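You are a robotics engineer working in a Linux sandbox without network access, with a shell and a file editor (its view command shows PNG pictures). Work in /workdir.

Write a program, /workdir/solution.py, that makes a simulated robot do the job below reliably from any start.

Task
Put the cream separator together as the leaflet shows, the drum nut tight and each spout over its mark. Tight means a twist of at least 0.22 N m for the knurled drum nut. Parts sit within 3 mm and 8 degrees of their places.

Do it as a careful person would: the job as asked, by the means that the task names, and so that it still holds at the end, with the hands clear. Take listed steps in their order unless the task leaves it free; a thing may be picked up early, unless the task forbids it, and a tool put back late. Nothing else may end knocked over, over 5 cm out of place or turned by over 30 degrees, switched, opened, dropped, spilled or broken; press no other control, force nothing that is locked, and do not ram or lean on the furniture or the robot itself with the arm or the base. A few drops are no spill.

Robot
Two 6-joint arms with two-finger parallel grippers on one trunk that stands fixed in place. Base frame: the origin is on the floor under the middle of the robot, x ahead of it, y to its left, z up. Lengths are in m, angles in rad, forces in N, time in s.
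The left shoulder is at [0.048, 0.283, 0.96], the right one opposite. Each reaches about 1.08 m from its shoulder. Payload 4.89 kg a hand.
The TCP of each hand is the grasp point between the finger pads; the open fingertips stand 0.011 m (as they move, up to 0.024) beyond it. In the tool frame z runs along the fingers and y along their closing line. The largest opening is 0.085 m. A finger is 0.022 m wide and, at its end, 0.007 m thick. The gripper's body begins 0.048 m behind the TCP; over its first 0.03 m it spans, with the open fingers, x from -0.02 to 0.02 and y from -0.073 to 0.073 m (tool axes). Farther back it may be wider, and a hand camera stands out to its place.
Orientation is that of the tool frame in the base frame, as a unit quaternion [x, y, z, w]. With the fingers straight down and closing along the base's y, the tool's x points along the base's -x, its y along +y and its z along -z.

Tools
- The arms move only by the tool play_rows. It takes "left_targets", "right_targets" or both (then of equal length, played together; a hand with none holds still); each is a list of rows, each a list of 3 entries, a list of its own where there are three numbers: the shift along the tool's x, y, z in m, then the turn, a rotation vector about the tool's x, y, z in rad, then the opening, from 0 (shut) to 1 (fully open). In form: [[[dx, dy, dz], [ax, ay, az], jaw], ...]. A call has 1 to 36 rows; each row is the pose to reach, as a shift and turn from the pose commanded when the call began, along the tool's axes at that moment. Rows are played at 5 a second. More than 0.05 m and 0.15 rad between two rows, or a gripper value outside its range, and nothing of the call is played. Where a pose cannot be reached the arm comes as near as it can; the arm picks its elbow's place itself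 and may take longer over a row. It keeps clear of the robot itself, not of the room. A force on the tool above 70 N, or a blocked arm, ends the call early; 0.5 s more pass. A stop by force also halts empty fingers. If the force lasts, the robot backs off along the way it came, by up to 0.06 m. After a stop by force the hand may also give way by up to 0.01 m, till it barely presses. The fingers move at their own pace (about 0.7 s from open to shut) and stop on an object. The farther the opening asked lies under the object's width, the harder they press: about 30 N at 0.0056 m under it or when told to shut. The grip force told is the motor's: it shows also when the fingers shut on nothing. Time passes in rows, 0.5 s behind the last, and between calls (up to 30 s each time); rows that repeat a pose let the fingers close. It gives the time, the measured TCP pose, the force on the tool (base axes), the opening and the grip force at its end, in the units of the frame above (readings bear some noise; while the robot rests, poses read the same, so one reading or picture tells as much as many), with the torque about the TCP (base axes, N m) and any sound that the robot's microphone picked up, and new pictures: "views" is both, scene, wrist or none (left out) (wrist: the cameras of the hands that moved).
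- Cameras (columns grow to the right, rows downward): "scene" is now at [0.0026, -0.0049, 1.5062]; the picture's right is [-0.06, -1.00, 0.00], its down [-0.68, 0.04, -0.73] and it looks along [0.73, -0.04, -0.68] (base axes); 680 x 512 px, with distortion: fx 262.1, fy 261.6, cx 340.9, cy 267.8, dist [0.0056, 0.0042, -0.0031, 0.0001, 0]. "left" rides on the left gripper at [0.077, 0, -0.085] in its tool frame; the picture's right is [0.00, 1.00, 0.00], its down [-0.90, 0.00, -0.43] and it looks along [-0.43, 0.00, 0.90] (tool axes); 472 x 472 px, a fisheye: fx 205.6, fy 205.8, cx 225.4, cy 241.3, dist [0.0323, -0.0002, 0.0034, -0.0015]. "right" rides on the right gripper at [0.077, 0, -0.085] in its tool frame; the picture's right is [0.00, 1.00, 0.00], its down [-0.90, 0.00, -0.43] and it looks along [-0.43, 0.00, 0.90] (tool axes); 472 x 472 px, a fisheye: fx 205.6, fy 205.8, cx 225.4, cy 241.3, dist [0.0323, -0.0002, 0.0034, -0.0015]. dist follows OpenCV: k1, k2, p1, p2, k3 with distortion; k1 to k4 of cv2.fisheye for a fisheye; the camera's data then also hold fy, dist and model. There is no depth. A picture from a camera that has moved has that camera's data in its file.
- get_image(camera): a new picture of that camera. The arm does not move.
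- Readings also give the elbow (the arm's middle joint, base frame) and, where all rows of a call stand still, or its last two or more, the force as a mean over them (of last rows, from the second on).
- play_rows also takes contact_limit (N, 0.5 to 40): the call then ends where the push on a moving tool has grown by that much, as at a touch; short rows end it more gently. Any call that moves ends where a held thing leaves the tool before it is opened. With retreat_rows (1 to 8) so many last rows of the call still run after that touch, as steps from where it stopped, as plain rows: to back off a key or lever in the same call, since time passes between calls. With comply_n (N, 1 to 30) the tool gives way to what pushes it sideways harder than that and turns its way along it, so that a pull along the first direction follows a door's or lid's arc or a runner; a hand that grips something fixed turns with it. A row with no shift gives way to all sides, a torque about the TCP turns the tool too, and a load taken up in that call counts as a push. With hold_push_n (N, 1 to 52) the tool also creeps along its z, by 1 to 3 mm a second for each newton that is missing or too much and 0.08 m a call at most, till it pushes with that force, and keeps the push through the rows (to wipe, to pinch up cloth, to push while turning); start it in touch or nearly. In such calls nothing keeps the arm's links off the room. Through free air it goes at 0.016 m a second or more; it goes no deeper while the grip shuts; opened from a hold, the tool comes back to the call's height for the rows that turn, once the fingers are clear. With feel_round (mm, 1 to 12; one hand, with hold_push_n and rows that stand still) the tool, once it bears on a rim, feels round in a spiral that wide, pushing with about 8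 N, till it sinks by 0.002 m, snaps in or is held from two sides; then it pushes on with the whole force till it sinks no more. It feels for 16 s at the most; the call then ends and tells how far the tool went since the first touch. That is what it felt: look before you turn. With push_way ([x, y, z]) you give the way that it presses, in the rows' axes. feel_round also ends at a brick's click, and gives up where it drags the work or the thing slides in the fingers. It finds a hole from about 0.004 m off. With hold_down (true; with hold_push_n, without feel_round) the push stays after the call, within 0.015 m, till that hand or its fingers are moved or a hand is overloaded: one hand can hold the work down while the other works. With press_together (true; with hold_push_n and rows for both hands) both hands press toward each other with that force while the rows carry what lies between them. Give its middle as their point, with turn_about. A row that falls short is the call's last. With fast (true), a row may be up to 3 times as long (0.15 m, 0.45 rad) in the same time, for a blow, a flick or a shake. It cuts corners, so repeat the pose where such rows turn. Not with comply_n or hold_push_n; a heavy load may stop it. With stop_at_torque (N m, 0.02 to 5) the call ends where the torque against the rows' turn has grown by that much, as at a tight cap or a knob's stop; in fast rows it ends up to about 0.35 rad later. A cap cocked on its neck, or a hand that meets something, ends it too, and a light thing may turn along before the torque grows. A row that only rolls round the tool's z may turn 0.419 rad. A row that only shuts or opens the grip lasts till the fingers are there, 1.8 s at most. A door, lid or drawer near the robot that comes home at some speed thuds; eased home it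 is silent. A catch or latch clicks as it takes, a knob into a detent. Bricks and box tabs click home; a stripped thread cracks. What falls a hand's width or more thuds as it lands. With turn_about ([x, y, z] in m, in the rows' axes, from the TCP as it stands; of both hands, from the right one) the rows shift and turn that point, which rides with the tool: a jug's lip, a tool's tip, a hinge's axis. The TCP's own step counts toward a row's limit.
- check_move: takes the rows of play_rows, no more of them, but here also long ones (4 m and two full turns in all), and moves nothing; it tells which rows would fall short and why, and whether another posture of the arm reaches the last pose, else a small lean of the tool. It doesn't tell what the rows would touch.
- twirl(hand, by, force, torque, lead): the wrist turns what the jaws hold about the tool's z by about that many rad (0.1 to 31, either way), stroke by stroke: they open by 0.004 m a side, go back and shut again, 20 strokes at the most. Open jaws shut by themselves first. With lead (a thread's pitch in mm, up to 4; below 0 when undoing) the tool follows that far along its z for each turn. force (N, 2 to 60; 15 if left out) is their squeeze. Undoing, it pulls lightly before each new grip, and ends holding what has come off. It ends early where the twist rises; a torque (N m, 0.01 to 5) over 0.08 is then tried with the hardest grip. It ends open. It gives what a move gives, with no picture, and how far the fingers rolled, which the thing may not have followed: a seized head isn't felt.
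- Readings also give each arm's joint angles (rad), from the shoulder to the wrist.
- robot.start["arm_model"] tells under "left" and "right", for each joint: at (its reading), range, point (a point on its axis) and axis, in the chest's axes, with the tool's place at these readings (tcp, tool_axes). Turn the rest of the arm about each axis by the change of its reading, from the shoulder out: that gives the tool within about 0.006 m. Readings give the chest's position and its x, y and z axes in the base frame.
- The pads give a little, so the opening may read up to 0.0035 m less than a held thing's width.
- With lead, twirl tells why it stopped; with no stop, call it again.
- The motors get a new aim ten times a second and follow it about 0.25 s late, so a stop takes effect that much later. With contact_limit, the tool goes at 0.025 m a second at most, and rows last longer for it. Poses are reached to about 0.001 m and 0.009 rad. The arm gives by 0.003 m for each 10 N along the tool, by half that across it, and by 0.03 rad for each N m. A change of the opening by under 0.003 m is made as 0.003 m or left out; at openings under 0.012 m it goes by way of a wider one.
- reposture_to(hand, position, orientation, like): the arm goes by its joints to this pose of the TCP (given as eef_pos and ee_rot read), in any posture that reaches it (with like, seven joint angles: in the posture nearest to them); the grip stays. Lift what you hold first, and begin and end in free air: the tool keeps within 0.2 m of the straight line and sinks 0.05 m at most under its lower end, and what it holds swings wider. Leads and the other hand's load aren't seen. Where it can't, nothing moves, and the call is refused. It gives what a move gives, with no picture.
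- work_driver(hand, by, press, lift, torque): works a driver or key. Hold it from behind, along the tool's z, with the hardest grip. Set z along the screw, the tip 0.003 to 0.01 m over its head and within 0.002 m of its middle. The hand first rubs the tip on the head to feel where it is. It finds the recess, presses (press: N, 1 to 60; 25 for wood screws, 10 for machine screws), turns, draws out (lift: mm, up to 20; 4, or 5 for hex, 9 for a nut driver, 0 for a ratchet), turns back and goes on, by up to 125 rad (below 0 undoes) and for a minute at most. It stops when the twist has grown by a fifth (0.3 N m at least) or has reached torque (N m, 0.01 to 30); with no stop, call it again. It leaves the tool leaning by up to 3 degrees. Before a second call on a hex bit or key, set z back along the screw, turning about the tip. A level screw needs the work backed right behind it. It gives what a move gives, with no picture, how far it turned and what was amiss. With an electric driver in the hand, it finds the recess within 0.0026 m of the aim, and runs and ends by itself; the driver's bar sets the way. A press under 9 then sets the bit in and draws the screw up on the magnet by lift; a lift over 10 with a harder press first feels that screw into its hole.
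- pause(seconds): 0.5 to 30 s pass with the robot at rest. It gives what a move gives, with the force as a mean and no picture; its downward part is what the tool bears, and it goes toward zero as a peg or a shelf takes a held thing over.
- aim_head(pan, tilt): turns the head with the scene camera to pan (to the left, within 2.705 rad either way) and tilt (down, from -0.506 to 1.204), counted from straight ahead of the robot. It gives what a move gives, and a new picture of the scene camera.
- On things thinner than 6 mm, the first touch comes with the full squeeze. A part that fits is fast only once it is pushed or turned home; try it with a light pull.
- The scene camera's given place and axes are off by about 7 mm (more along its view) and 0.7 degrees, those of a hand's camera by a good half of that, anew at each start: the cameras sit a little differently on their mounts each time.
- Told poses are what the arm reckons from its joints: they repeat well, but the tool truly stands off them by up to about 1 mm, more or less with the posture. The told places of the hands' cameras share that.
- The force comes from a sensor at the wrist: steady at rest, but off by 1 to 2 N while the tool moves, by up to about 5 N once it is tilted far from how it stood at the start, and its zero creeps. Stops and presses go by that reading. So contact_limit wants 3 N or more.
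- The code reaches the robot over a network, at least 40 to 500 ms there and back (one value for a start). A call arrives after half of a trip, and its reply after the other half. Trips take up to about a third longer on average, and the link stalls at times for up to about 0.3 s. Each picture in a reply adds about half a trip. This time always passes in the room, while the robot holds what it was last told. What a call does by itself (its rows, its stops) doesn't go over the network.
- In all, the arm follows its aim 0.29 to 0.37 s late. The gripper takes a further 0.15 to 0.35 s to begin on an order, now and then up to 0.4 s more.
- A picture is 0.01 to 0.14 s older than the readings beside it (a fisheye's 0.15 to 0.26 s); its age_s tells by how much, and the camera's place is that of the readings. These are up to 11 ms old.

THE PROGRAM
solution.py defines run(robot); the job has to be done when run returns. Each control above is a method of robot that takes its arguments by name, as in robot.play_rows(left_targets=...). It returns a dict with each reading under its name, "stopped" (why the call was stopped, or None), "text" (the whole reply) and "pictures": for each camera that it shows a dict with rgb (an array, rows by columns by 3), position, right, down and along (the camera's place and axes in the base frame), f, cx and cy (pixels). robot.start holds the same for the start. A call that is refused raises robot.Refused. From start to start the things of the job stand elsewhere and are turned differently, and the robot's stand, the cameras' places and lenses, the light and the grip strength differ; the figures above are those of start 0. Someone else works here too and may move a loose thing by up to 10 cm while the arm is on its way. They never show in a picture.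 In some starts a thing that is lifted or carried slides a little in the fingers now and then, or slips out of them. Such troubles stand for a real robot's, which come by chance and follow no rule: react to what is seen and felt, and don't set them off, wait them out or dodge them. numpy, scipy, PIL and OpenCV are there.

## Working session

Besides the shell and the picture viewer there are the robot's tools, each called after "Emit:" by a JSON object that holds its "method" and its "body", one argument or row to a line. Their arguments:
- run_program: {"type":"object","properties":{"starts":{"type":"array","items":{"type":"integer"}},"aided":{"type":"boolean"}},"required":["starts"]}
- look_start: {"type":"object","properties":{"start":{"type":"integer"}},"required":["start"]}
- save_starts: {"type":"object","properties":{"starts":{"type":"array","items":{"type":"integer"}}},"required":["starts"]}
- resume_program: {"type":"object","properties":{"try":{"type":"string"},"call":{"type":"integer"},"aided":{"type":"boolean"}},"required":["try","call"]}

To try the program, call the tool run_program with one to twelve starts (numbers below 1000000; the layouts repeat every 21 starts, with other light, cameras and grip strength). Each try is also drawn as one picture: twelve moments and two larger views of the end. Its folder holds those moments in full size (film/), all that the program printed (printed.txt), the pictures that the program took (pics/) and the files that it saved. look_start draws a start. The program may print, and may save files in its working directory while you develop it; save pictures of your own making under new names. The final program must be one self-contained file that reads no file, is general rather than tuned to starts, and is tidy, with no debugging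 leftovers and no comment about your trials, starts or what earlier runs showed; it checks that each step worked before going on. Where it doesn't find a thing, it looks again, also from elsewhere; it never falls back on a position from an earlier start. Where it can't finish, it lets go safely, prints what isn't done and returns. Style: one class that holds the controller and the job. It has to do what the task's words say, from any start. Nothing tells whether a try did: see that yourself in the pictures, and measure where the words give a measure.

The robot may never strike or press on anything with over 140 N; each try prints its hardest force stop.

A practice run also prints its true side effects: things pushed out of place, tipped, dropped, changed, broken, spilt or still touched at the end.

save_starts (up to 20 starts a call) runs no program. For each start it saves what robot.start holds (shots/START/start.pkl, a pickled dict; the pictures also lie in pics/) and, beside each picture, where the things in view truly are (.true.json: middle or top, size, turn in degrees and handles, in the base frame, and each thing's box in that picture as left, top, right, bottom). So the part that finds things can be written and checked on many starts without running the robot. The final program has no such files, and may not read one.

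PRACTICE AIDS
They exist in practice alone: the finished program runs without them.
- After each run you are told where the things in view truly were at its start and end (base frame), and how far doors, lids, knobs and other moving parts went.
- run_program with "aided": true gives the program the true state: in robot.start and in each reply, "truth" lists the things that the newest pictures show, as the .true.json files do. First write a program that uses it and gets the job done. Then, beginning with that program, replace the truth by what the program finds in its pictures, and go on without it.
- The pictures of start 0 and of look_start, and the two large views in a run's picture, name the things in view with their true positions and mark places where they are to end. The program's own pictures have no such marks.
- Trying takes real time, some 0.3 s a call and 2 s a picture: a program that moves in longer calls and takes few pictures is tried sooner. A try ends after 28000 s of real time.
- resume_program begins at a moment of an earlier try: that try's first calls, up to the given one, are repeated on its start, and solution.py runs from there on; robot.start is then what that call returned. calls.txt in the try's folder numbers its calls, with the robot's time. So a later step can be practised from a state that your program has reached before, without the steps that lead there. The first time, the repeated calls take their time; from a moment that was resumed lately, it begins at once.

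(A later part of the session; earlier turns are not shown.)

```bash
cd /workdir; cat src/d_kin.py; sed -n 1,330p src/e_class.py
```

```text
def arm_posture(hand, tools):
    """For tool poses: the reach to spare, the wrist's angles, the arm's heading and balls round it."""
    base = np.array([BASE_X, SIDE[hand] * BASE_Y, SHOULDER])
    along = tools[..., :3, 2]
    wrist = tools[..., :3, 3] - TOOL_LENGTH * along
    x, y, _ = np.moveaxis(wrist - base, -1, 0)
    heading = np.arctan2(y, x) + SIDE[hand] * np.arcsin(ARM_OFFSET / np.hypot(x, y))
    across = np.stack([-np.sin(heading), np.cos(heading), 0 * heading], -1)
    outward = unit(np.cross(along, across))
    bend = wrist - WRIST_OFFSET * outward
    forearm_end = bend + SIDE[hand] * ARM_OFFSET * across
    span = np.linalg.norm(forearm_end - base, axis=-1, keepdims=True)
    ahead = (UPPER_ARM ** 2 - FOREARM ** 2 + span ** 2) / (2 * span)
    line = (forearm_end - base) / span
    elbow = (base + ahead * line
             + np.sqrt(np.maximum(UPPER_ARM ** 2 - ahead ** 2, 0)) * np.cross(line, across))
    roll = np.arctan2(-(outward * tools[..., :3, 1]).sum(-1), -(outward * tools[..., :3, 0]).sum(-1))
    balls = [wrist + 0.02 * outward, (wrist + bend) / 2, bend - 0.02 * outward,
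             (bend + forearm_end) / 2]
    balls += [forearm_end + share * (elbow - forearm_end) for share in np.linspace(0, 1, 7)]
    return SimpleNamespace(slack=UPPER_ARM + FOREARM - span[..., 0], roll=roll, heading=heading,
                           sideways=np.abs((along * across).sum(-1)), line=line,
                           balls=np.stack(balls, -2))


FINGER_ENDS = 8


def hand_balls(opening):
    """Balls (x, y, z, radius) that fill the hand; the fingers' ends come first."""
    half, tip = opening / 2, fingertip(opening)
    finger = [(0.007, half + 0.0035, tip - 0.004, 0.004), (-0.007, half + 0.0035, tip - 0.004, 0.004),
              (0, half + 0.005, tip - 0.016, 0.01), (0, half + 0.006, tip - 0.03, 0.011),
              (0, half + 0.015, tip - 0.05, 0.019), (0, half / 2 + 0.028, -0.055, 0.022),
              (0, 0.05 + opening / 10, -0.078, 0.02)]
    fingers = [(x, side * y, z, radius) for x, y, z, radius in finger for side in (-1, 1)]
    body = [(0, 0, -z, 0.04) for z in (0.095, 0.125, 0.155, 0.185, 0.215, 0.245)]
    camera = [(0.083, 0, -0.1, 0.025), (0.055, 0, -0.115, 0.012), (-0.043, 0, -0.1, 0.023)]
    return np.array(fingers + body + camera)


def clearance(hand, tools, opening, things, load=None):
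    """The gap that arm, hand and load leave to the table and the things (a tree of points).

    A wrist whose axes nearly line up would swing the arm about, so that counts as a small gap too.
    """
    balls, posture = hand_balls(opening), arm_posture(hand, tools)
    centres = np.concatenate([transform(tools, balls[:, :3]), posture.balls], -2)
    radii = np.r_[balls[:, 3], np.full(posture.balls.shape[-2], 0.048)]
    gaps = things.query(centres, distance_upper_bound=0.09)[0] - radii
    over_table = centres[..., 2] - radii - TABLE
    over_table[..., :FINGER_ENDS] += 0.04 * (over_table[..., :FINGER_ENDS] > 0.001)
    gap = np.minimum(np.minimum(gaps, over_table).min(-1), 0.25 * (0.88 - posture.sideways))
    if load is not None:
        points = transform(tools, load)
        gap = np.minimum(gap, things.query(points, distance_upper_bound=0.04)[0].min(-1))
        gap = np.minimum(gap, points[..., 2].min(-1) - TABLE)
    return np.minimum(gap, 0.04)


def within_reach(hand, tools, slack=0.004):
    """The poses, drawn in toward the arm's base as far as the arm's length demands."""
    for _ in range(6):
        posture = arm_posture(hand, tools)
        short = np.maximum(slack - posture.slack, 0)
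        if not short.any():
            break
        tools = shifted(tools, -short[..., None] * unit(posture.line * (1, 1, 0)))
    return tools


def coordinates(hand, tools):
    """Places and angles (heading, pitch, roll) of tool poses; the heading is as the wrist has it."""
    angles = Rotation.from_matrix((tools @ FLIP)[:, :3, :3]).as_euler("ZYX")
    posture = arm_posture(hand, tools)
    near = posture.heading + posture.roll
    angles[:, 0] = near + wrap(angles[:, 0] - near)
    return np.hstack([tools[:, :3, 3], angles])


def tools_at(waypoints):
    tools = shifted(np.eye(4), waypoints[:, :3])
    tools[:, :3, :3] = Rotation.from_euler("ZYX", waypoints[:, 3:]).as_matrix()
    return tools @ FLIP


def rows_along(waypoints, step, turn=0.12):
    """Tool poses that ease along the waypoints, at most step and turn apart."""
    moves = np.linalg.norm(np.diff(waypoints, axis=0).reshape(-1, 2, 3), axis=2)
    effort = np.r_[0, np.cumsum((moves / (step, turn)).max(1) + 1e-9)]
    time = np.linspace(0, 1, int(1.26 * effort[-1]) + 2)[1:]
    reached = effort[-1] * (time - np.sin(2 * np.pi * time) / (8 * np.pi))
    return tools_at(np.column_stack([np.interp(reached, effort, values) for values in waypoints.T]))


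def between(hand, start, end, step):
    return rows_along(coordinates(hand, np.array([start, end])), step)


def at_height(pose, height):
    return shifted(pose, (height - pose[2, 3]) * UP)


def detours(start, goal, random):
    """Corners for paths from start to goal: straight, over the top, roundabout."""
    yield []
    top = max(start[2, 3], goal[2, 3])
    for height in top + np.arange(0, 0.2, 0.03):
        yield [at_height(start, height), at_height(goal, height)]
    for _ in range(60):
        height = top + random.uniform(0, 0.15)
        first, last = (shifted(end, random.uniform((-0.1, -0.1, 0), (0.1, 0.1, 0.04))
                               * random.integers(2)) for end in (start, goal))
        yield [first, at_height(first, height), at_height(last, height), last]


def path_through(hand, corners):
    """Rows of tool poses from the first corner through the others."""
    inner = [within_reach(hand, corner, 0.01) for corner in corners[1:-1]]
    legs = [between(hand, *leg, 0.035) for leg in zip(corners[:1] + inner, inner + corners[-1:])
            if not np.allclose(*leg)]
    return within_reach(hand, np.concatenate(legs + [corners[-1:]]), 0.001)


def low_paths(hand, start, goal, outline, relief, random):
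    """Random curved paths on which an outline, in the tool's frame, just clears what is below it."""
    ground = cv2.dilate(relief, cv2.getStructuringElement(cv2.MORPH_ELLIPSE, (17, 17)))
    ends, time = coordinates(hand, np.array([start, goal])), np.linspace(0, 1, 40)[:, None]
    for _ in range(200):
        shares = np.minimum(time / ([1, 1, 1] + [random.uniform(0.2, 1)] * 3), 1)
        way = ends[0] + shares * (ends[1] - ends[0])
        first, last = random.normal(size=(2, 2)) * random.uniform(0, 0.2)
        way[:, :2] += 3 * time * (1 - time) * (first + time * (last - first))
        tools = within_reach(hand, tools_at(way), 0.001)
        way[:, :2] = tools[:, :2, 3]
        floor = way[:, 2] + CARRYING_GAP - height_over(ground, transform(tools, outline)).min(1)
        floor[[0, -1]] = np.maximum(floor[[0, -1]], ends[:, 2])
        run = np.r_[0, np.cumsum(np.hypot(*np.diff(way[:, :2], axis=0).T))]
        way[:, 2] = (floor - 2 * np.abs(run - run[:, None])).max(1)
        yield within_reach(hand, rows_along(np.vstack([ends[0], way, ends[1]]), 0.035), 0.001)


def exposure(path, load, relief, table):
    """How badly a load would fall, summed over a path: from high up, onto things or off the table."""
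    points = transform(path, some(load, 60))
    height = points[..., 2] - TABLE
    over_things = (height_over(relief, points) < height - MM).any(1)
    return (height.min(1) + 0.1 * over_things + 0.3 * (inset(table, points.mean(1)) < 0.05)).sum()


def find_path(hand, start, goal, opening, things, load, table, random):
    """Rows that keep clear of the things and a load low, and what they lack of the wanted gap."""
    paths = (path_through(hand, [start, *corners, goal]) for corners in detours(start, goal, random))
    if load is not None:
        relief, balls = relief_of(things.data), hand_balls(opening)
        skin = balls[:, None, :3] + balls[:, None, 3:] * np.vstack([np.eye(3), -np.eye(3)])
        paths = [*paths, *low_paths(hand, start, goal, np.vstack([load, *skin]), relief, random)]
        paths.sort(key=lambda path: exposure(path, load, relief, table))
    gaps = clearance(hand, np.array([start, goal]), opening, things, load)
    best, best_lack = None, np.inf
    for path in paths:
        wanted = [gap + 0.3 * np.linalg.norm(path[:, :3, 3] - end[:3, 3], axis=1)
                  for gap, end in zip(gaps, (start, goal))]
        wanted = np.clip(np.minimum(*wanted), 0.006, 0.03 if load is None else CARRYING_GAP)
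        lack = (1 - clearance(hand, path, opening, things, load) / wanted).max()
        if lack < best_lack:
            best, best_lack = path, lack
        if lack < 0.25:
            break
    return best, best_lack


def parking_pose(hand):
    return tool_pose((0.5, SIDE[hand] * 0.55, 1.08))


def backed(tools, distance):
    """Tool poses drawn back along the fingers."""
    return shifted(tools, -np.asarray(distance)[..., None] * tools[..., :3, 2])


def tilted(model, yaw, tilts):
    """The part on the table at each of the tilts, tipped about the closing line of a grip at yaw."""
    return laid_down(model, np.array([pose_of(pitch=tilt) for tilt in tilts]) @ pose_of(yaw=-yaw))


def landing(model, tool, yaw, opening):
    """The most upright rest that a grip can leave the part in, with the tilts to let go at.

    Returns the rest's rank and pairs of the tilt at letting go and the tilt of the rest.
    """
    balls = np.vstack([hand_balls(opening), (0, 0, -TOOL_LENGTH, 0.06)])
    for rank, (rest, limit) in enumerate(model.rests):
        if limit - rest < 0.25 and rest < np.pi:
            continue
        tilts = np.array([(sign * (rest + share * (limit - rest)), sign * rest)
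                          for share in (0, 0.3, 0.5, 0.65, 0.8) for sign in (1, -1)])
        tools = tilted(model, yaw, tilts[:, 0]) @ tool
        gaps = transform(tools, balls[:, :3])[..., 2] - balls[:, 3] - TABLE
        usable = (gaps.min(1) > 0.0015) & (gaps[:, FINGER_ENDS:].min(1) > 0.006) & (tools[:, 2, 2] < -0.05)
        if usable.any():
            return rank, tilts[usable]
    return len(model.rests), []


def grips_on(model):
    """The ways to hold a part, each with the tool's pose in the part's frame.

    A grip may be turned about the part's axis by any of its spins.
    """
    grips, body, spout = [], cKDTree(model.cloud), "spout" in model.name
    for hold, degrees in product(HOLDS[model.name], range(-176, 177, 8)):
        if not hold.leans[0] <= abs(degrees) <= hold.leans[1]:
            continue
        lean, width = np.radians(degrees), hold.width * MM
        opening, cosine = min(width + SPARE_OPENING, FULL_OPENING), np.cos(lean)
        level = max(hold.height, hold.floor + 11 * abs(np.sin(lean)) + max(6 * cosine, -20 * cosine))
        spins = (range(45, 316, 15) if hold.radial else [0]) if spout else range(0, 360, 15)
        balls = hand_balls(opening)
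        for yaw in (np.pi / 2, -np.pi / 2) if hold.radial else (0, np.pi)[:1 + spout]:
            tool = tool_pose(np.array([hold.offset, 0, level]) * MM, yaw, lean)
            extent = -transform(np.linalg.inv(tool), model.cloud)[:, 2].min()
            tool = backed(tool, fingertip(width) - hold.depth * MM)
            way = pose_of(yaw=np.radians(np.median(spins))) @ backed(tool, np.array([0, 0.01, 0.025]))
            gaps = body.query(transform(way, balls[:, :3]))[0] - balls[:, 3]
            if gaps[:, FINGER_ENDS:].min() > 0.002 and gaps.min() > -0.001:
                rank, tilts = landing(model, tool, yaw, opening)
                grips.append(SimpleNamespace(
                    tool=tool, yaw=yaw, spins=np.radians(spins), width=width, opening=opening,
                    approach=min(extent, 0.06) + 0.04, rank=rank, tilts=tilts, radial=hold.radial,
                    seats=abs(degrees) <= hold.seating, handicap=0.5 * (hold.radial or yaw == np.pi)))
    return grips


def merit(hand, tools, opening, things):
    """How well the arm can stand at each tool pose: up to about 1, and below 0 where it cannot."""
    posture = arm_posture(hand, tools)
    least = np.minimum((posture.slack - 0.0005) / 0.02, (2.95 - np.abs(posture.roll)) / 0.3)
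    usable = least > 0
    least[usable] = np.minimum(
        least[usable], (clearance(hand, tools[usable], opening, things) - 0.002) / 0.015)
    return np.where(least > 0, np.minimum(least, 1) + 0.1 - 0.03 * np.abs(posture.roll), -1)


def taking_merit(hand, tools, grip, things):
    """The merit of gripping at the tool poses, coming in along the fingers and lifting."""
    ways = [backed(tools, share * grip.approach) for share in (0.3, 0.6, 1)]
    ways = [within_reach(hand, way, 0.02) for way in ways + [shifted(tools, 0.025 * UP)]]
    return merit(hand, np.array(ways + [tools, shifted(tools, 0.01 * UP)]), grip.opening, things).min(0)


def putting_merit(hand, tools, grip, things, drop):
    """The merit of coming straight down to the tool poses, and of drawing back from them."""
    ways = [shifted(tools, share * drop * UP) for share in (0, 0.3, 0.6, 1)]
    ways.append(within_reach(hand, backed(tools, grip.approach), 0.02))
    return merit(hand, np.array(ways), grip.opening, things).min(0)


class SeparatorAssembler:
    """Drives the two arms, one at a time, keeps track of the parts and does the job."""

    def __init__(self, robot):
        self.robot = robot
        self.reading = robot.start
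        self.models = {name: build_model(name) for name in OUTLINES}
        self.grips = {name: grips_on(self.models[name]) for name in STEPS}
        self.hand = HANDS[0]
        self.aim = self.tool()
        self.opening = FULL_OPENING
        self.load = None
        self.mount = dict.fromkeys(HANDS, CAMERA_MOUNT)
        self.table_colour = {}
        self.housing = {}
        self.marks = {}
        self.leaflet = np.empty((0, 3))
        self.table = None
        self.poses = {}
        self.seated = []
        self.refuted = []
        self.failed_grips = []
        self.random = np.random.default_rng(0)

    # Moving

    def tool(self):
        pose = pose_of(self.reading[self.hand + "_eef_pos"])
        pose[:3, :3] = Rotation.from_quat(self.reading[self.hand + "_ee_rot"]).as_matrix()
        return pose

    def width(self):
        return self.reading[self.hand + "_gripper_width"]

    def play(self, tools, **options):
        """Plays tool poses as rows. Returns why that was stopped, or None."""
        tools, stopped = list(tools), None
        while tools and not stopped:
            changes = np.array([change_between(self.aim, tool) for tool in tools[:36]])
            count = np.r_[np.linalg.norm(changes[:, 3:], axis=1) < 2.9, False].argmin()
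            jaw = self.opening / FULL_OPENING
            rows = [[change[:3].tolist(), change[3:].tolist(), jaw] for change in changes[:count]]
            try:
                self.reading = self.robot.play_rows(**{self.hand + "_targets": rows}, **options)
            except self.robot.Refused as refusal:
                raise StepFailed(f"a move was refused ({refusal})") from refusal
            stopped = self.reading["stopped"]
            self.aim = self.tool() if stopped or "hold_push_n" in options else tools[count - 1]
            tools = tools[count:]
            if self.load and stopped:
                self.reading = self.robot.pause(seconds=0.5)
            if self.load and self.width() < self.load.grip.width / 2:
                name, self.load = self.load.name, None
                raise StepFailed(f"the {name} slipped out of the fingers")
        return stopped

    def move(self, goal, step=0.03, **options):
        goal = within_reach(self.hand, goal, 0.0005)
        return self.play([*between(self.hand, self.aim, goal, step), goal], **options)

    def settle(self, goal):
        """Goes the last bit to a pose in free air, as exactly as the arm can."""
        for _ in range(3):
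            self.move(goal, 0.015)
            error = change_between(goal, self.tool())
            if np.linalg.norm(error[:3]) < 0.6 * MM and np.linalg.norm(error[3:]) < 0.006:
                return
            self.aim = goal @ nudge(0.8 * error)

    def set_opening(self, opening):
        self.opening = opening
        self.play([self.aim] * 3)

    def surfaces(self, names):
        clouds = [transform(self.poses[name], self.models[name].cloud) for name in names]
        return np.vstack(clouds + [self.leaflet])

    def obstacles(self, *left_out):
        return cKDTree(self.surfaces(name for name in self.poses if name not in left_out))

    def travel(self, goal):
        """Goes to a pose in free air by a path that keeps clear of the things."""
        goal, load = within_reach(self.hand, goal, 0.001), None
        if self.load:
            load = transform(self.load.pose, some(self.models[self.load.name].cloud, 400))
        path, lack = find_path(self.hand, self.aim, goal, max(self.opening, self.width()),
                               self.obstacles(), load, self.table, self.random)
        if self.play(path, **({"contact_limit": 8} if lack > 0.6 else {})):
            raise StepFailed(f"the {self.hand} hand was stopped on its way")
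        error = change_between(goal, self.tool())
        if np.linalg.norm(error[:3]) > 0.02:
            self.aim = self.tool()
            raise StepFailed(f"the {self.hand} hand has fallen short of its goal")
        self.aim = goal @ nudge(0.7 * error)

    def park(self):
        self.travel(parking_pose(self.hand))

    def take_turn(self, hand):
        """Makes this hand the working one, with the other one parked."""
        if hand != self.hand:
            self.park()
            self.hand = hand
            self.aim, self.opening = self.tool(), min(self.width(), FULL_OPENING)

    # Seeing

    def look(self):
        hand = self.hand
        picture = self.robot.get_image(camera=hand)["pictures"][hand]
        left, _, right = np.linalg.svd(np.column_stack(
            [picture[key] for key in ("right", "down", "along")]))
        tool = self.tool()
        tool[:3, :3] = left @ right @ CAMERA_MOUNT[:3, :3].T
        view = make_view(picture, tool, self.mount[hand], self.width(), self.table_colour.get(hand))
        self.table_colour.setdefault(hand, view.table)
        return hidden_by(view, self.surfaces(["housing"] + self.seated)) if self.seated else view

    def look_from(self, tool):
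        self.travel(tool)
        self.play([self.aim])
        return self.look()

    def overview(self):
        """Finds the table, the leaflet and, roughly, the housing with the head's camera."""
        model = self.models["housing"]
        self.take_turn(HANDS[1])
        self.take_turn(HANDS[0])
        for pan, tilt in ((0, 0.72), (0.15, 0.85), (-0.15, 0.6)):
            view = make_view(self.robot.aim_head(pan=pan, tilt=tilt)["pictures"]["scene"])
            self.table = find_table(view)
            pose, score = search([view], model, self.free_spots("housing"))
            if score > 0.25:
                self.poses["housing"], self.leaflet = pose, find_leaflet(view)
                return
        raise StepFailed("the housing is not to be seen")

    def calibrate(self):
        """Measures the housing, a spout's mark and the camera's mount with the working hand."""
        hand, model, housing = self.hand, self.models["housing"], self.poses["housing"]
        side, spout = SIDE[hand], "milk spout" if hand == "left" else "cream spout"
        above = housing[:3, 3] + (-0.02, side * 0.03, 0.16)
        views = [self.look_from(tool_pose(above, side * yaw)) for yaw in (1.5, 0, -1.9)]
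        housing, _ = best_pose(views, model, poses_round(housing, 0.04, 0.004))
        views.append(self.look_from(side_view(housing, -side * 0.87)))
        mount, housing = fit_mount(views, self.mount[hand], model, housing)
        if support(views, model, housing) < 0.3:
            raise StepFailed("the housing could not be measured")
        self.mount[hand], self.housing[hand], self.poses["housing"] = mount, housing, housing
        for yaw in (-0.4, -1.3, 0.2, None):
            self.marks[spout], score = find_mark(views, housing, spout)
            if score > 0.7:
                return
            if yaw is None:
                raise StepFailed(f"the mark for the {spout} is not to be seen")
            views.append(self.look_from(side_view(housing, side * yaw)))

    def survey(self, hand, x=0.83):
        """Pictures of one hand's side of the table."""
        self.take_turn(hand)
        self.opening = FULL_OPENING
        height = max(1.03, self.stack_top() + 0.08)
        middle = self.poses["housing"][1, 3] / 2
        return [self.look_from(tool_pose((x, middle + SIDE[hand] * y, height), 0, 0.15))
                for y in (0.15, 0.45)]

    def has_room(self, name, spots):
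        """Whether the part could stand at each of the spots: on the table and not in another thing."""
        room = inset(self.table, spots) > 0
        for other, pose in self.poses.items():
            if other != name and {name, other} != {"tank tap", "tap holder"}:
                apart = 0.8 * (self.models[other].radius + self.models[name].radius)
                room &= np.linalg.norm((spots - pose[:3, 3])[..., :2], axis=-1) > apart
        return room

    def free_spots(self, name, near=None):
        spots = table_spots()
        spots = spots[self.has_room(name, spots)]
        return spots if near is None else spots[np.hypot(*(spots - near)[:, :2].T) < 0.13]

    def find_parts(self, views, names):
        """Notes where the named things stand on the table, the clearest ones first."""
        found = {name: search(views, self.models[name], self.free_spots(name)) for name in names}
        while found:
            name = max(found, key=lambda key: found[key][1])
            pose, score = found.pop(name)
            if score < LIKELY:
                break
            if self.has_room(name, pose[:3, 3]):
                self.poses[name] = pose
            else:
                found[name] = search(views, self.models[name], self.free_spots(name))

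    def look_round(self, place):
        """Pictures of a place from four sides."""
        self.take_turn("left" if place[1] > self.poses["housing"][1, 3] else "right")
        self.opening, things, views = FULL_OPENING, self.obstacles(), []
        over = shifted(tool_pose((*place[:2], TABLE + 0.17)), np.arange(0, 0.3, 0.02)[:, None] * UP)
        for roll in (-2.3, -0.8, 0.8, 2.3):
            yaw = arm_posture(self.hand, over[0]).heading + roll
            tools = within_reach(self.hand, over @ pose_of(yaw=-yaw) @ pose_of((0.03, 0, 0)), 0.01)
            gaps = clearance(self.hand, tools, FULL_OPENING, things)
            views.append(self.look_from(tools[gaps.clip(max=0.035).argmax()]))
        return views

    def hiding_places(self, name, near):
        """Places to look for a lost part: where it was last, then wherever its colour shows."""
        if near is not None:
            yield near
        spots = table_spots()
        for x in (0.83, 0.68, 0.95):
            views = self.survey("left", x) + self.survey("right", x)
            known = self.surfaces(other for other in self.poses if other != name)
            likely = likelihood_map([hidden_by(view, known) for view in views], self.models[name],
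                                    spots, np.zeros(spots.shape[:2]))
            likely *= self.has_room(name, spots)
            for _ in range(2):
                place = spots.reshape(-1, 3)[likely.argmax()]
                likely *= np.linalg.norm(spots - place, axis=-1) > 0.12
                yield place
            yield self.poses["housing"][:3, 3]

    def find_near(self, name, place):
        """Looks at a place from all sides; returns the likeliest pose of the part and its evidence."""
        model, views = self.models[name], self.look_round(place)
        self.follow_parts(views, name)
        others = [other for other in self.poses if other != name]
        known = self.surfaces(others)
        views = [without_edges_of(hidden_by(view, known),
                                  [(self.models[other], self.poses[other]) for other in others])
                 for view in views]
        over_seat = np.arange(0, self.drop(name), MM)[:, None] * UP
        guesses = [shifted(self.seats(name, self.hand)[0], over_seat)]
        if len(self.free_spots(name, place)):
            guesses.append(search(views, model, self.free_spots(name, place))[0][None])
        poses, scores = locate(views, model, place, relief_of(known), guesses, self.random)
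        for refuted in self.refuted:
            scores[np.abs(poses - refuted)[:, :3, 2:].max(1) @ (1, 30) < 0.6] *= 0.6
        return poses[scores.argmax()], scores.max()

    def find_again(self, name, near=None):
        """Looks for a lost part, however it lies. Meanwhile room is left for it on top of the stack."""
        self.poses[name] = at_height(self.poses["housing"], self.stack_top())
        visited, best, best_score = [], None, FAINT
        for count, place in enumerate(self.hiding_places(name, near)):
            if all(np.hypot(*(place - other)[:2]) > 0.04 for other in visited):
                visited.append(place)
                pose, score = self.find_near(name, place)
                if score > best_score:
                    best, best_score = pose, score
            if best_score > (CLEAR if count < 3 else LIKELY if count < 6 else FAINT):
                self.poses[name] = levelled(self.models[name], best)
                return
        del self.poses[name]
        raise StepFailed(f"the {name} is not to be seen")

    def follow_parts(self, views, *left_out):
        """Follows loose things near the camera that have been moved."""
        for name in self.loose():
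            model, pose = self.models[name], self.poses[name]
            if name in left_out or tilt_of(pose) > 0.01 or pose[2, 3] > TABLE + 0.01:
                continue
            in_view = [view for view in views if edge_evidence(view, model, pose)[1] > 0.5]
            if in_view and best_pose(in_view, model, poses_round(pose, 0.002, MM))[1] < 0.2:
                found, score = search(views, model, self.free_spots(name, pose[:3, 3]))
                if score > CLEAR:
                    self.poses[name] = found

    def measure_load(self):
        """Notes whether and how the held part has slid in the fingers.

        The small dark nut shows too little of itself to tell more than a slide along them.
        """
        load, view = self.load, self.look()
        pose, pads = view.tool @ load.pose, view.tool @ PADS
        spread = SLIDE_SPREAD * ((0.01, 0.01, 1, 0.01, 0.01, 0.01) if load.name == "drum nut" else 1)
        before = edge_evidence(view, load.model, pose)[0]
        fitted, score = fit_pose(view, load.model, pose, pads, spread)
        if max(score, before) < 0.75 * load.score:
            fits = [(fitted, score + 0.03)] + fit_slides(view, load.model, pose, pads, spread)
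            fitted, score = max(fits, key=lambda fit: fit[1])
        if score > 1.1 * before + 0.01:
            load.pose = np.linalg.inv(view.tool) @ fitted

    def in_place(self, name, pose, slack=0.004):
        """Whether a part at this pose is over its seat and no higher above that than slack."""
        offset = (pose - self.seats(name, self.hand)[0]) @ (0, 0, 0.8 * self.models[name].height, 1)
        turn = wrap(yaw_of(pose) - self.marks.get(name, yaw_of(pose)))
        return np.hypot(*offset[:2]) < 0.003 and offset[2] < slack and max(tilt_of(pose), abs(turn)) < 0.09

    def sits(self, views, name, seat):
        """Whether the pictures show a part on its seat."""
        model = self.models[name]
        fits = np.array([fit_freely(views, model, shifted(seat, height * UP)) for height in (0, 0.005, 0.01)])
        scores = np.mean([edge_evidence(view, model, fits)[0] for view in views], 0) + (0.04, 0, 0)
        return scores.max() > 0.45 and self.in_place(name, fits[scores.argmax()])

    def inspect(self):
        """Looks the stack over. A part that is out of place counts as loose again, with all above it."""
        if "drum nut" not in self.seated[:-1]:
            return
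        top, place = self.seated[-1], self.poses["housing"][:3, 3]
        views = self.look_round(place)
        views = [hidden_by(view, self.surfaces(self.loose())) for view in views]
        of_top = [view for view in views if edge_evidence(view, self.models[top], self.poses[top])[1] > 0.3]
        if of_top and not self.sits(of_top, top, self.poses[top]):
            self.find_again(self.seated.pop(), place)
            self.inspect()
        for name in [name for name in reversed(self.seated) if name in self.marks]:
            _, channel = ring_and_channel(self.models[name])
            pose, score = best_pose(views, channel, spun(self.poses[name], all_round(0.75)))
            if score > FAINT and not self.in_place(name, pose):
                self.poses[name] = pose
                del self.seated[self.seated.index(name):]

    # Planning

    def loose(self):
        return [name for name in self.poses if name not in ("housing", *self.seated)]

    def stack_top(self):
        return max(self.poses[name][2, 3] + self.models[name].height
                   for name in ["housing"] + self.seated)

    def seats(self, name, hand):
        """The poses in which a part is seated: a spout over its mark, others turned any way."""
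        yaws = [self.marks[name]] if name in self.marks else all_round(10)
        return spun(self.housing[hand] @ pose_of(STEPS[name] * MM * UP), yaws)
```

```bash
cd /workdir; sed -n 330,671p src/e_class.py
```

```text
        return spun(self.housing[hand] @ pose_of(STEPS[name] * MM * UP), yaws)

    def drop(self, name):
        """How far above its seat a part has to come in to pass over what is there."""
        return max(self.stack_top() - TABLE - STEPS[name] * MM, 0) + 0.012

    def seating_merits(self, name, things):
        """For each hand and grip, how well the hand can seat the part when it holds it so."""
        return {hand: [putting_merit(hand, self.seats(name, hand) @ grip.tool, grip, things,
                                     self.drop(name)).max() if grip.seats else -1
                       for grip in self.grips[name]] for hand in HANDS}

    def choices(self, name, pose, seating, things, below=np.inf):
        """The grips with which a part can be taken at a pose, best first.

        A grip's detour is 0 if it seats the part, else 1 more than the rank of the rest it leads to.
        Only grips with a detour below the given one are considered.
        """
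        choices = []
        for hand in HANDS:
            for grip, putting in zip(self.grips[name], seating[hand]):
                detour = 0 if putting > 0 else 1 + grip.rank
                tools = spun(pose, grip.spins) @ grip.tool
                usable = np.flatnonzero((np.abs(tools[:, 2, 1]) < 0.45) & (tools[:, 2, 2] < -0.25))
                if detour >= below or not len(usable):
                    continue
                tools = tools[usable]
                taking = taking_merit(hand, tools, grip, things)
                values = np.minimum(taking, putting) + 0.3 * (taking + putting)
                if detour:
                    values = taking - 4 * detour
                    values -= abs(np.subtract(*grip.tilts[0])) if len(grip.tilts) else 9
                values -= 0.8 * np.arccos(np.minimum(-tools[:, 2, 2], 1)) + 3 * np.abs(tools[:, 2, 1])
                values -= grip.handicap + 2 * max(0, -SIDE[hand] * pose[1, 3])
                for failed in self.failed_grips:
                    values -= np.exp(-((tools - failed)[:, :3, :3] ** 2).sum((1, 2)) / 0.2)
                best = np.where(taking > 0, values, -np.inf).argmax()
                if taking[best] > 0:
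                    choices.append(altered(
                        grip, hand=hand, detour=detour, value=values[best],
                        tool=np.linalg.inv(pose) @ tools[best], yaw=grip.yaw + grip.spins[usable[best]]))
        return sorted(choices, key=lambda choice: -choice.value)

    def stopover(self, name, grip, held, near):
        """Where to put down a part that is held so, that it can then be taken with a better grip.

        Returns the pose to let go of it in and the pose in which it comes to rest, or None.
        """
        model, things = self.models[name], self.obstacles(name)
        seating = self.seating_merits(name, things)
        spots = table_spots(0.03)
        spots = spots[inset(self.table, spots) > max(model.radius, model.height) + 0.02]
        room = things.query(spots + 0.01 * UP)[0] - max(model.radius, model.height / 2)
        slack = {hand: arm_posture(hand, shifted(tool_pose(0.06 * UP), spots)).slack for hand in HANDS}
        taking = np.max([np.minimum(slack[hand], 0.03 * max(seating[hand])) for hand in HANDS], 0)
        cost = np.hypot(*(spots - near)[:, :2].T) + 6 * np.maximum(0.06 - room, 0)
        cost += 20 * np.maximum(0.03 - np.minimum(slack[grip.hand], taking), 0)
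        spots = spots[np.argsort(cost)[:240]] - TABLE * UP
        for group, tilts in product(np.split(spots, (20, 80)), grip.tilts[:3]):
            poses, rests = (shifted(turned(pose, all_round(15), (0, 0, 0)), group[:, None]).reshape(-1, 4, 4)
                            for pose in tilted(model, grip.yaw, tilts))
            gaps = things.query(transform(rests, some(model.cloud, 100)), distance_upper_bound=0.04)[0]
            merits = putting_merit(grip.hand, poses @ np.linalg.inv(held), grip, things, 0.03)
            merits = np.minimum(merits, (gaps.min(1) - 0.015) / 0.02)
            usable = np.flatnonzero(merits > max(0.05, 0.6 * merits.max()))
            for index in some(usable, min(len(usable), 40)):
                choices = self.choices(name, rests[index], seating, things, grip.detour or 1)
                if choices and (choices[0].detour or choices[0].value > 0.3):
                    return poses[index], rests[index]
        return None

    def plan(self, name):
        """The best grip to take a part with: to seat it, or else to put it down more handily."""
        things, pose = self.obstacles(name), self.poses[name]
        for grip in self.choices(name, pose, self.seating_merits(name, things), things)[:12]:
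            if not grip.detour or self.stopover(name, grip, np.linalg.inv(grip.tool), pose[:3, 3]):
                return grip
        raise StepFailed(f"there is no way to take hold of the {name}")

    # Handling

    def sight(self, view, name):
        """Measures a loose part anew in a close picture; returns how far it is from where it was."""
        model, before = self.models[name], self.poses[name]
        pose = refine([view], model, best_pose([view], model, poses_round(before, 0.004, MM))[0])
        if evidence(view, model, pose) < 0.12 or edge_evidence(view, model, pose)[0] < 0.4:
            self.refuted.append(before)
            raise StepFailed(f"the {name} is not where it was")
        self.poses[name] = pose
        return np.linalg.norm(pose[:3, 3] - before[:3, 3])

    def approach(self, name):
        """Brings the open fingers over a loose part, following what is moved. Returns the grip."""
        for _ in range(4):
            grip, known = self.plan(name), dict(self.poses)
            self.take_turn(grip.hand)
            self.opening = grip.opening
            view = self.look_from(backed(known[name] @ grip.tool, grip.approach))
            self.follow_parts([view])
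            self.sight(view, name)
            if all(np.allclose(pose[:3, 3], self.poses[other][:3, 3], atol=0.006)
                   for other, pose in known.items()):
                return grip
        raise StepFailed(f"the {name} does not stay in its place")

    def grasp(self, name):
        """Shuts the fingers on a loose part and measures how it sits between them."""
        grip, model = self.approach(name), self.models[name]
        self.settle(backed(self.poses[name] @ grip.tool, grip.approach - 0.015))
        if self.sight(self.look(), name) > 0.003:
            raise StepFailed(f"the {name} has moved")
        self.failed_grips.append(self.poses[name] @ grip.tool)
        if self.move(self.poses[name] @ grip.tool, 0.005, contact_limit=6):
            raise StepFailed(f"the fingers met something on their way to the {name}")
        self.set_opening(0)
        if not -0.004 < self.width() - grip.width < 0.006 or self.width() < 0.0005:
            raise StepFailed(f"the {name} is not between the fingers")
        self.failed_grips.pop()
        view, pose = self.look(), self.poses.pop(name)
        if pose[2, 3] == TABLE and tilt_of(pose) == 0:
            pose = refine([view], model, pose)
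        else:
            pose, _ = fit_pose(view, model, view.tool @ np.linalg.inv(grip.tool), view.tool @ PADS,
                               SLIDE_SPREAD)
        model = as_seen(view, model, pose)
        self.load = SimpleNamespace(name=name, grip=grip, pose=np.linalg.inv(view.tool) @ pose,
                                    model=model, score=edge_evidence(view, model, pose)[0])

    def lift(self):
        """Raises the load till it is clear of what it lay on or in."""
        points = transform(self.aim @ self.load.pose, self.models[self.load.name].cloud)
        sunk = -height_over(relief_of(self.obstacles().data), points).min()
        guard = {"contact_limit": 20} if sunk > 0.005 else {}
        if self.move(shifted(self.aim, max(sunk + 0.012, 0.025) * UP), 0.01, **guard):
            raise StepFailed(f"the {self.load.name} is caught")
        self.measure_load()

    def lower(self, target, drop):
        """Brings the load down onto a pose till it touches; returns how far above that it ends."""
        load = self.load
        for _ in range(3):
            held = load.pose
            self.settle(shifted(target, drop * UP) @ np.linalg.inv(held))
            self.measure_load()
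            if load.pose is held:
                break
        goal = target @ np.linalg.inv(load.pose)
        if load.name == "drum nut":
            load.weight = self.weight()
        self.move(shifted(goal, -0.005 * UP), 0.0025, contact_limit=6)
        return self.tool()[2, 3] - goal[2, 3]

    def release(self):
        """Lets go of the load where it is and draws the hand back."""
        load, self.load = self.load, None
        self.poses[load.name] = self.tool() @ load.pose
        self.set_opening(load.grip.opening)
        self.move(backed(self.aim, load.grip.approach), 0.012)

    def set_down(self):
        """Puts the load down on a free spot of the table, as nearly upright as its grip allows."""
        load = self.load
        poses = self.stopover(load.name, load.grip, load.pose, self.aim[:3, 3])
        if poses is None:
            raise StepFailed(f"there is no room to set the {load.name} down")
        target, rest = poses
        self.travel(shifted(target, 0.025 * UP) @ np.linalg.inv(load.pose))
        self.lower(target, 0.015)
        self.release()
        self.poses[load.name] = levelled(self.models[load.name], rest)
        if tilt_of(target) > 0.01:
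            self.find_again(load.name, rest[:3, 3])

    def seat(self):
        """Brings the load to its seat and lets go of it there."""
        load = self.load
        name, drop, seats = load.name, self.drop(load.name), self.seats(load.name, self.hand)
        tools = seats @ np.linalg.inv(load.pose)
        seat = seats[putting_merit(self.hand, tools, load.grip, self.obstacles(), drop).argmax()]
        self.travel(shifted(seat, drop * UP) @ np.linalg.inv(load.pose))
        self.measure_load()
        for x, y, slack in np.array(SEAT_TRIES) * MM:
            short = self.lower(shifted(seat, (x, y, 0)), drop - 0.006)
            if name == "drum bottom" and 0.0025 < short < 0.018:
                short = self.turn_onto_spindle(seat)
            if self.start_thread(short) if name == "drum nut" else short < slack:
                return self.finish_step(seat)
            self.move(shifted(self.aim, max(drop - short - 0.012, 0.004) * UP), 0.008)
            self.measure_load()
        raise StepFailed(f"the {name} does not go down to its seat")

    def finish_step(self, seat):
        """Lets go of the load on its seat, the nut after tightening it, and sees that it sits there."""
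        name = self.load.name
        if name == "drum nut":
            self.tighten(seat)
        self.release()
        if not self.sits([self.look()], name, seat):
            raise StepFailed(f"the {name} does not seem to sit in its place")
        self.note_seated(name, seat)

    def note_seated(self, name, seat):
        self.poses[name], self.refuted, self.failed_grips = seat, [], []
        self.seated.append(name)

    def turn_onto_spindle(self, seat):
        """Turns the drum bottom under a light push till its socket drops over the hexagon."""
        start, things, yaws = self.aim, self.obstacles(), np.arange(1, 31) * 0.04
        way = max((turned(start, sign * yaws, seat[:3, 3]) for sign in (1, -1)),
                  key=lambda tools: merit(self.hand, tools, self.load.grip.opening, things).min())
        self.play(way, hold_push_n=6, stop_at_torque=0.12, push_way=(-start[2, :3]).tolist())
        self.move(shifted(self.aim, -0.02 * UP), 0.0025, contact_limit=8)
        return (self.tool() @ self.load.pose)[2, 3] - seat[2, 3]

    def weight(self):
        """The downward force on the tool at rest."""
        self.reading = self.robot.pause(seconds=0.6)
        return -self.reading[self.hand + "_contact_force"][2]

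    def start_thread(self, short):
        """Turns the nut on the stud's end; returns whether it then holds against a light pull."""
        if short > (NUT_START - STEPS["drum nut"] + 4.5) * MM:
            return False
        start = self.aim
        self.play([start @ pose_of(yaw=0.1 * row) for row in range(1, 21)], hold_push_n=6,
                  stop_at_torque=0.15)
        turned_in = self.aim
        self.move(shifted(turned_in, 0.007 * UP), 0.003)
        if self.weight() > self.load.weight + NUT_PULL:
            self.move(turned_in, 0.002)
            return True
        self.move(shifted(start, 0.007 * UP))
        return False

    def twirl(self, **options):
        self.reading = self.robot.twirl(hand=self.hand, force=20, **options)
        self.aim, self.opening = self.tool(), min(self.width(), FULL_OPENING)
        return self.reading["stopped"]

    def tighten(self, seat):
        """Screws the nut down till the twist is reached."""
        load, self.load = self.load, None
        for _ in range(4):
            stopped = self.twirl(by=20, torque=NUT_TWIST, lead=NUT_PITCH)
            if stopped:
                break
        if "rose to the torque" not in (stopped or ""):
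            raise StepFailed("the drum nut has not come tight")
        if (self.aim @ load.pose)[2, 3] - seat[2, 3] > 0.005:
            self.twirl(by=-15, lead=-NUT_PITCH)
            raise StepFailed("the drum nut sticks on its thread")
        self.load = load

    def recover(self):
        """After a failed step: sets down what is held, or frees the fingers."""
        if self.load:
            self.lift()
            self.set_down()
        else:
            self.set_opening(min(self.width() + SPARE_OPENING, FULL_OPENING))
            self.move(backed(self.aim, 0.05), 0.01)

    # The job

    def attempt(self, name):
        """Takes a part and seats it, or puts it down more handily, unless it is there already."""
        pose, seat = self.poses[name], self.seats(name, self.hand)[0]
        if name == "drum nut" and self.in_place(name, pose, (NUT_START - STEPS[name] + 1) * MM):
            self.poses[name] = at_height(seat, pose[2, 3])
            self.grasp(name)
            self.finish_step(seat)
        elif name == self.due() and self.in_place(name, pose):
            self.note_seated(name, seat)
        else:
            self.grasp(name)
            self.lift()
            if name == self.due() and not self.load.grip.detour:
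                self.seat()
            else:
                self.set_down()

    def due(self):
        return list(STEPS)[len(self.seated)]

    def next_part(self):
        """The last of the leaflet's parts that lie loose on the stack, or else the one that is due."""
        offsets = {name: (self.poses[name] - self.poses["housing"])[:3, 3] for name in self.loose()}
        piled = [name for name in STEPS if name in offsets
                 and np.hypot(*offsets[name][:2]) < 0.08 and offsets[name][2] > 0.06]
        return piled[-1] if piled else self.due()

    def take_stock(self, name):
        """After a mishap with a part: frees the hand and sees where that part and the stack's are."""
        for _ in range(3):
            near = (self.poses[name] if name in self.seated else self.poses.pop(name, self.tool()))[:3, 3]
            with suppress(StepFailed):
                self.recover()
                if name not in self.poses:
                    self.find_again(name, near)
                return self.inspect()
        raise StepFailed(f"the {name} is lost")

    def assemble(self):
        self.overview()
        views = []
        for hand in HANDS:
            self.take_turn(hand)
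            self.calibrate()
            views += self.survey(hand)
        self.find_parts(views, [name for name in OUTLINES if name != "housing"])
        for name in STEPS:
            if name not in self.poses:
                with suppress(StepFailed):
                    self.find_again(name)
        for _ in range(len(STEPS) + SPARE_ATTEMPTS):
            name = self.next_part()
            try:
                if name not in self.poses:
                    self.find_again(name)
                self.attempt(name)
                self.inspect()
            except StepFailed as failure:
                print(f"Trying again: {failure}.")
                self.take_stock(name)
            if len(self.seated) == len(STEPS):
                return
        raise StepFailed(f"the {self.due()} could not be seated")

    def run(self):
        try:
            self.assemble()
        except (StepFailed, self.robot.Refused) as failure:
            print(f"Stopped: {failure}.")
            print("Not in place:", ", ".join(name for name in STEPS if name not in self.seated))
            with suppress(StepFailed, self.robot.Refused):
                self.recover()
        with suppress(StepFailed):
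            self.park()


def run(robot):
    SeparatorAssembler(robot).run()
```

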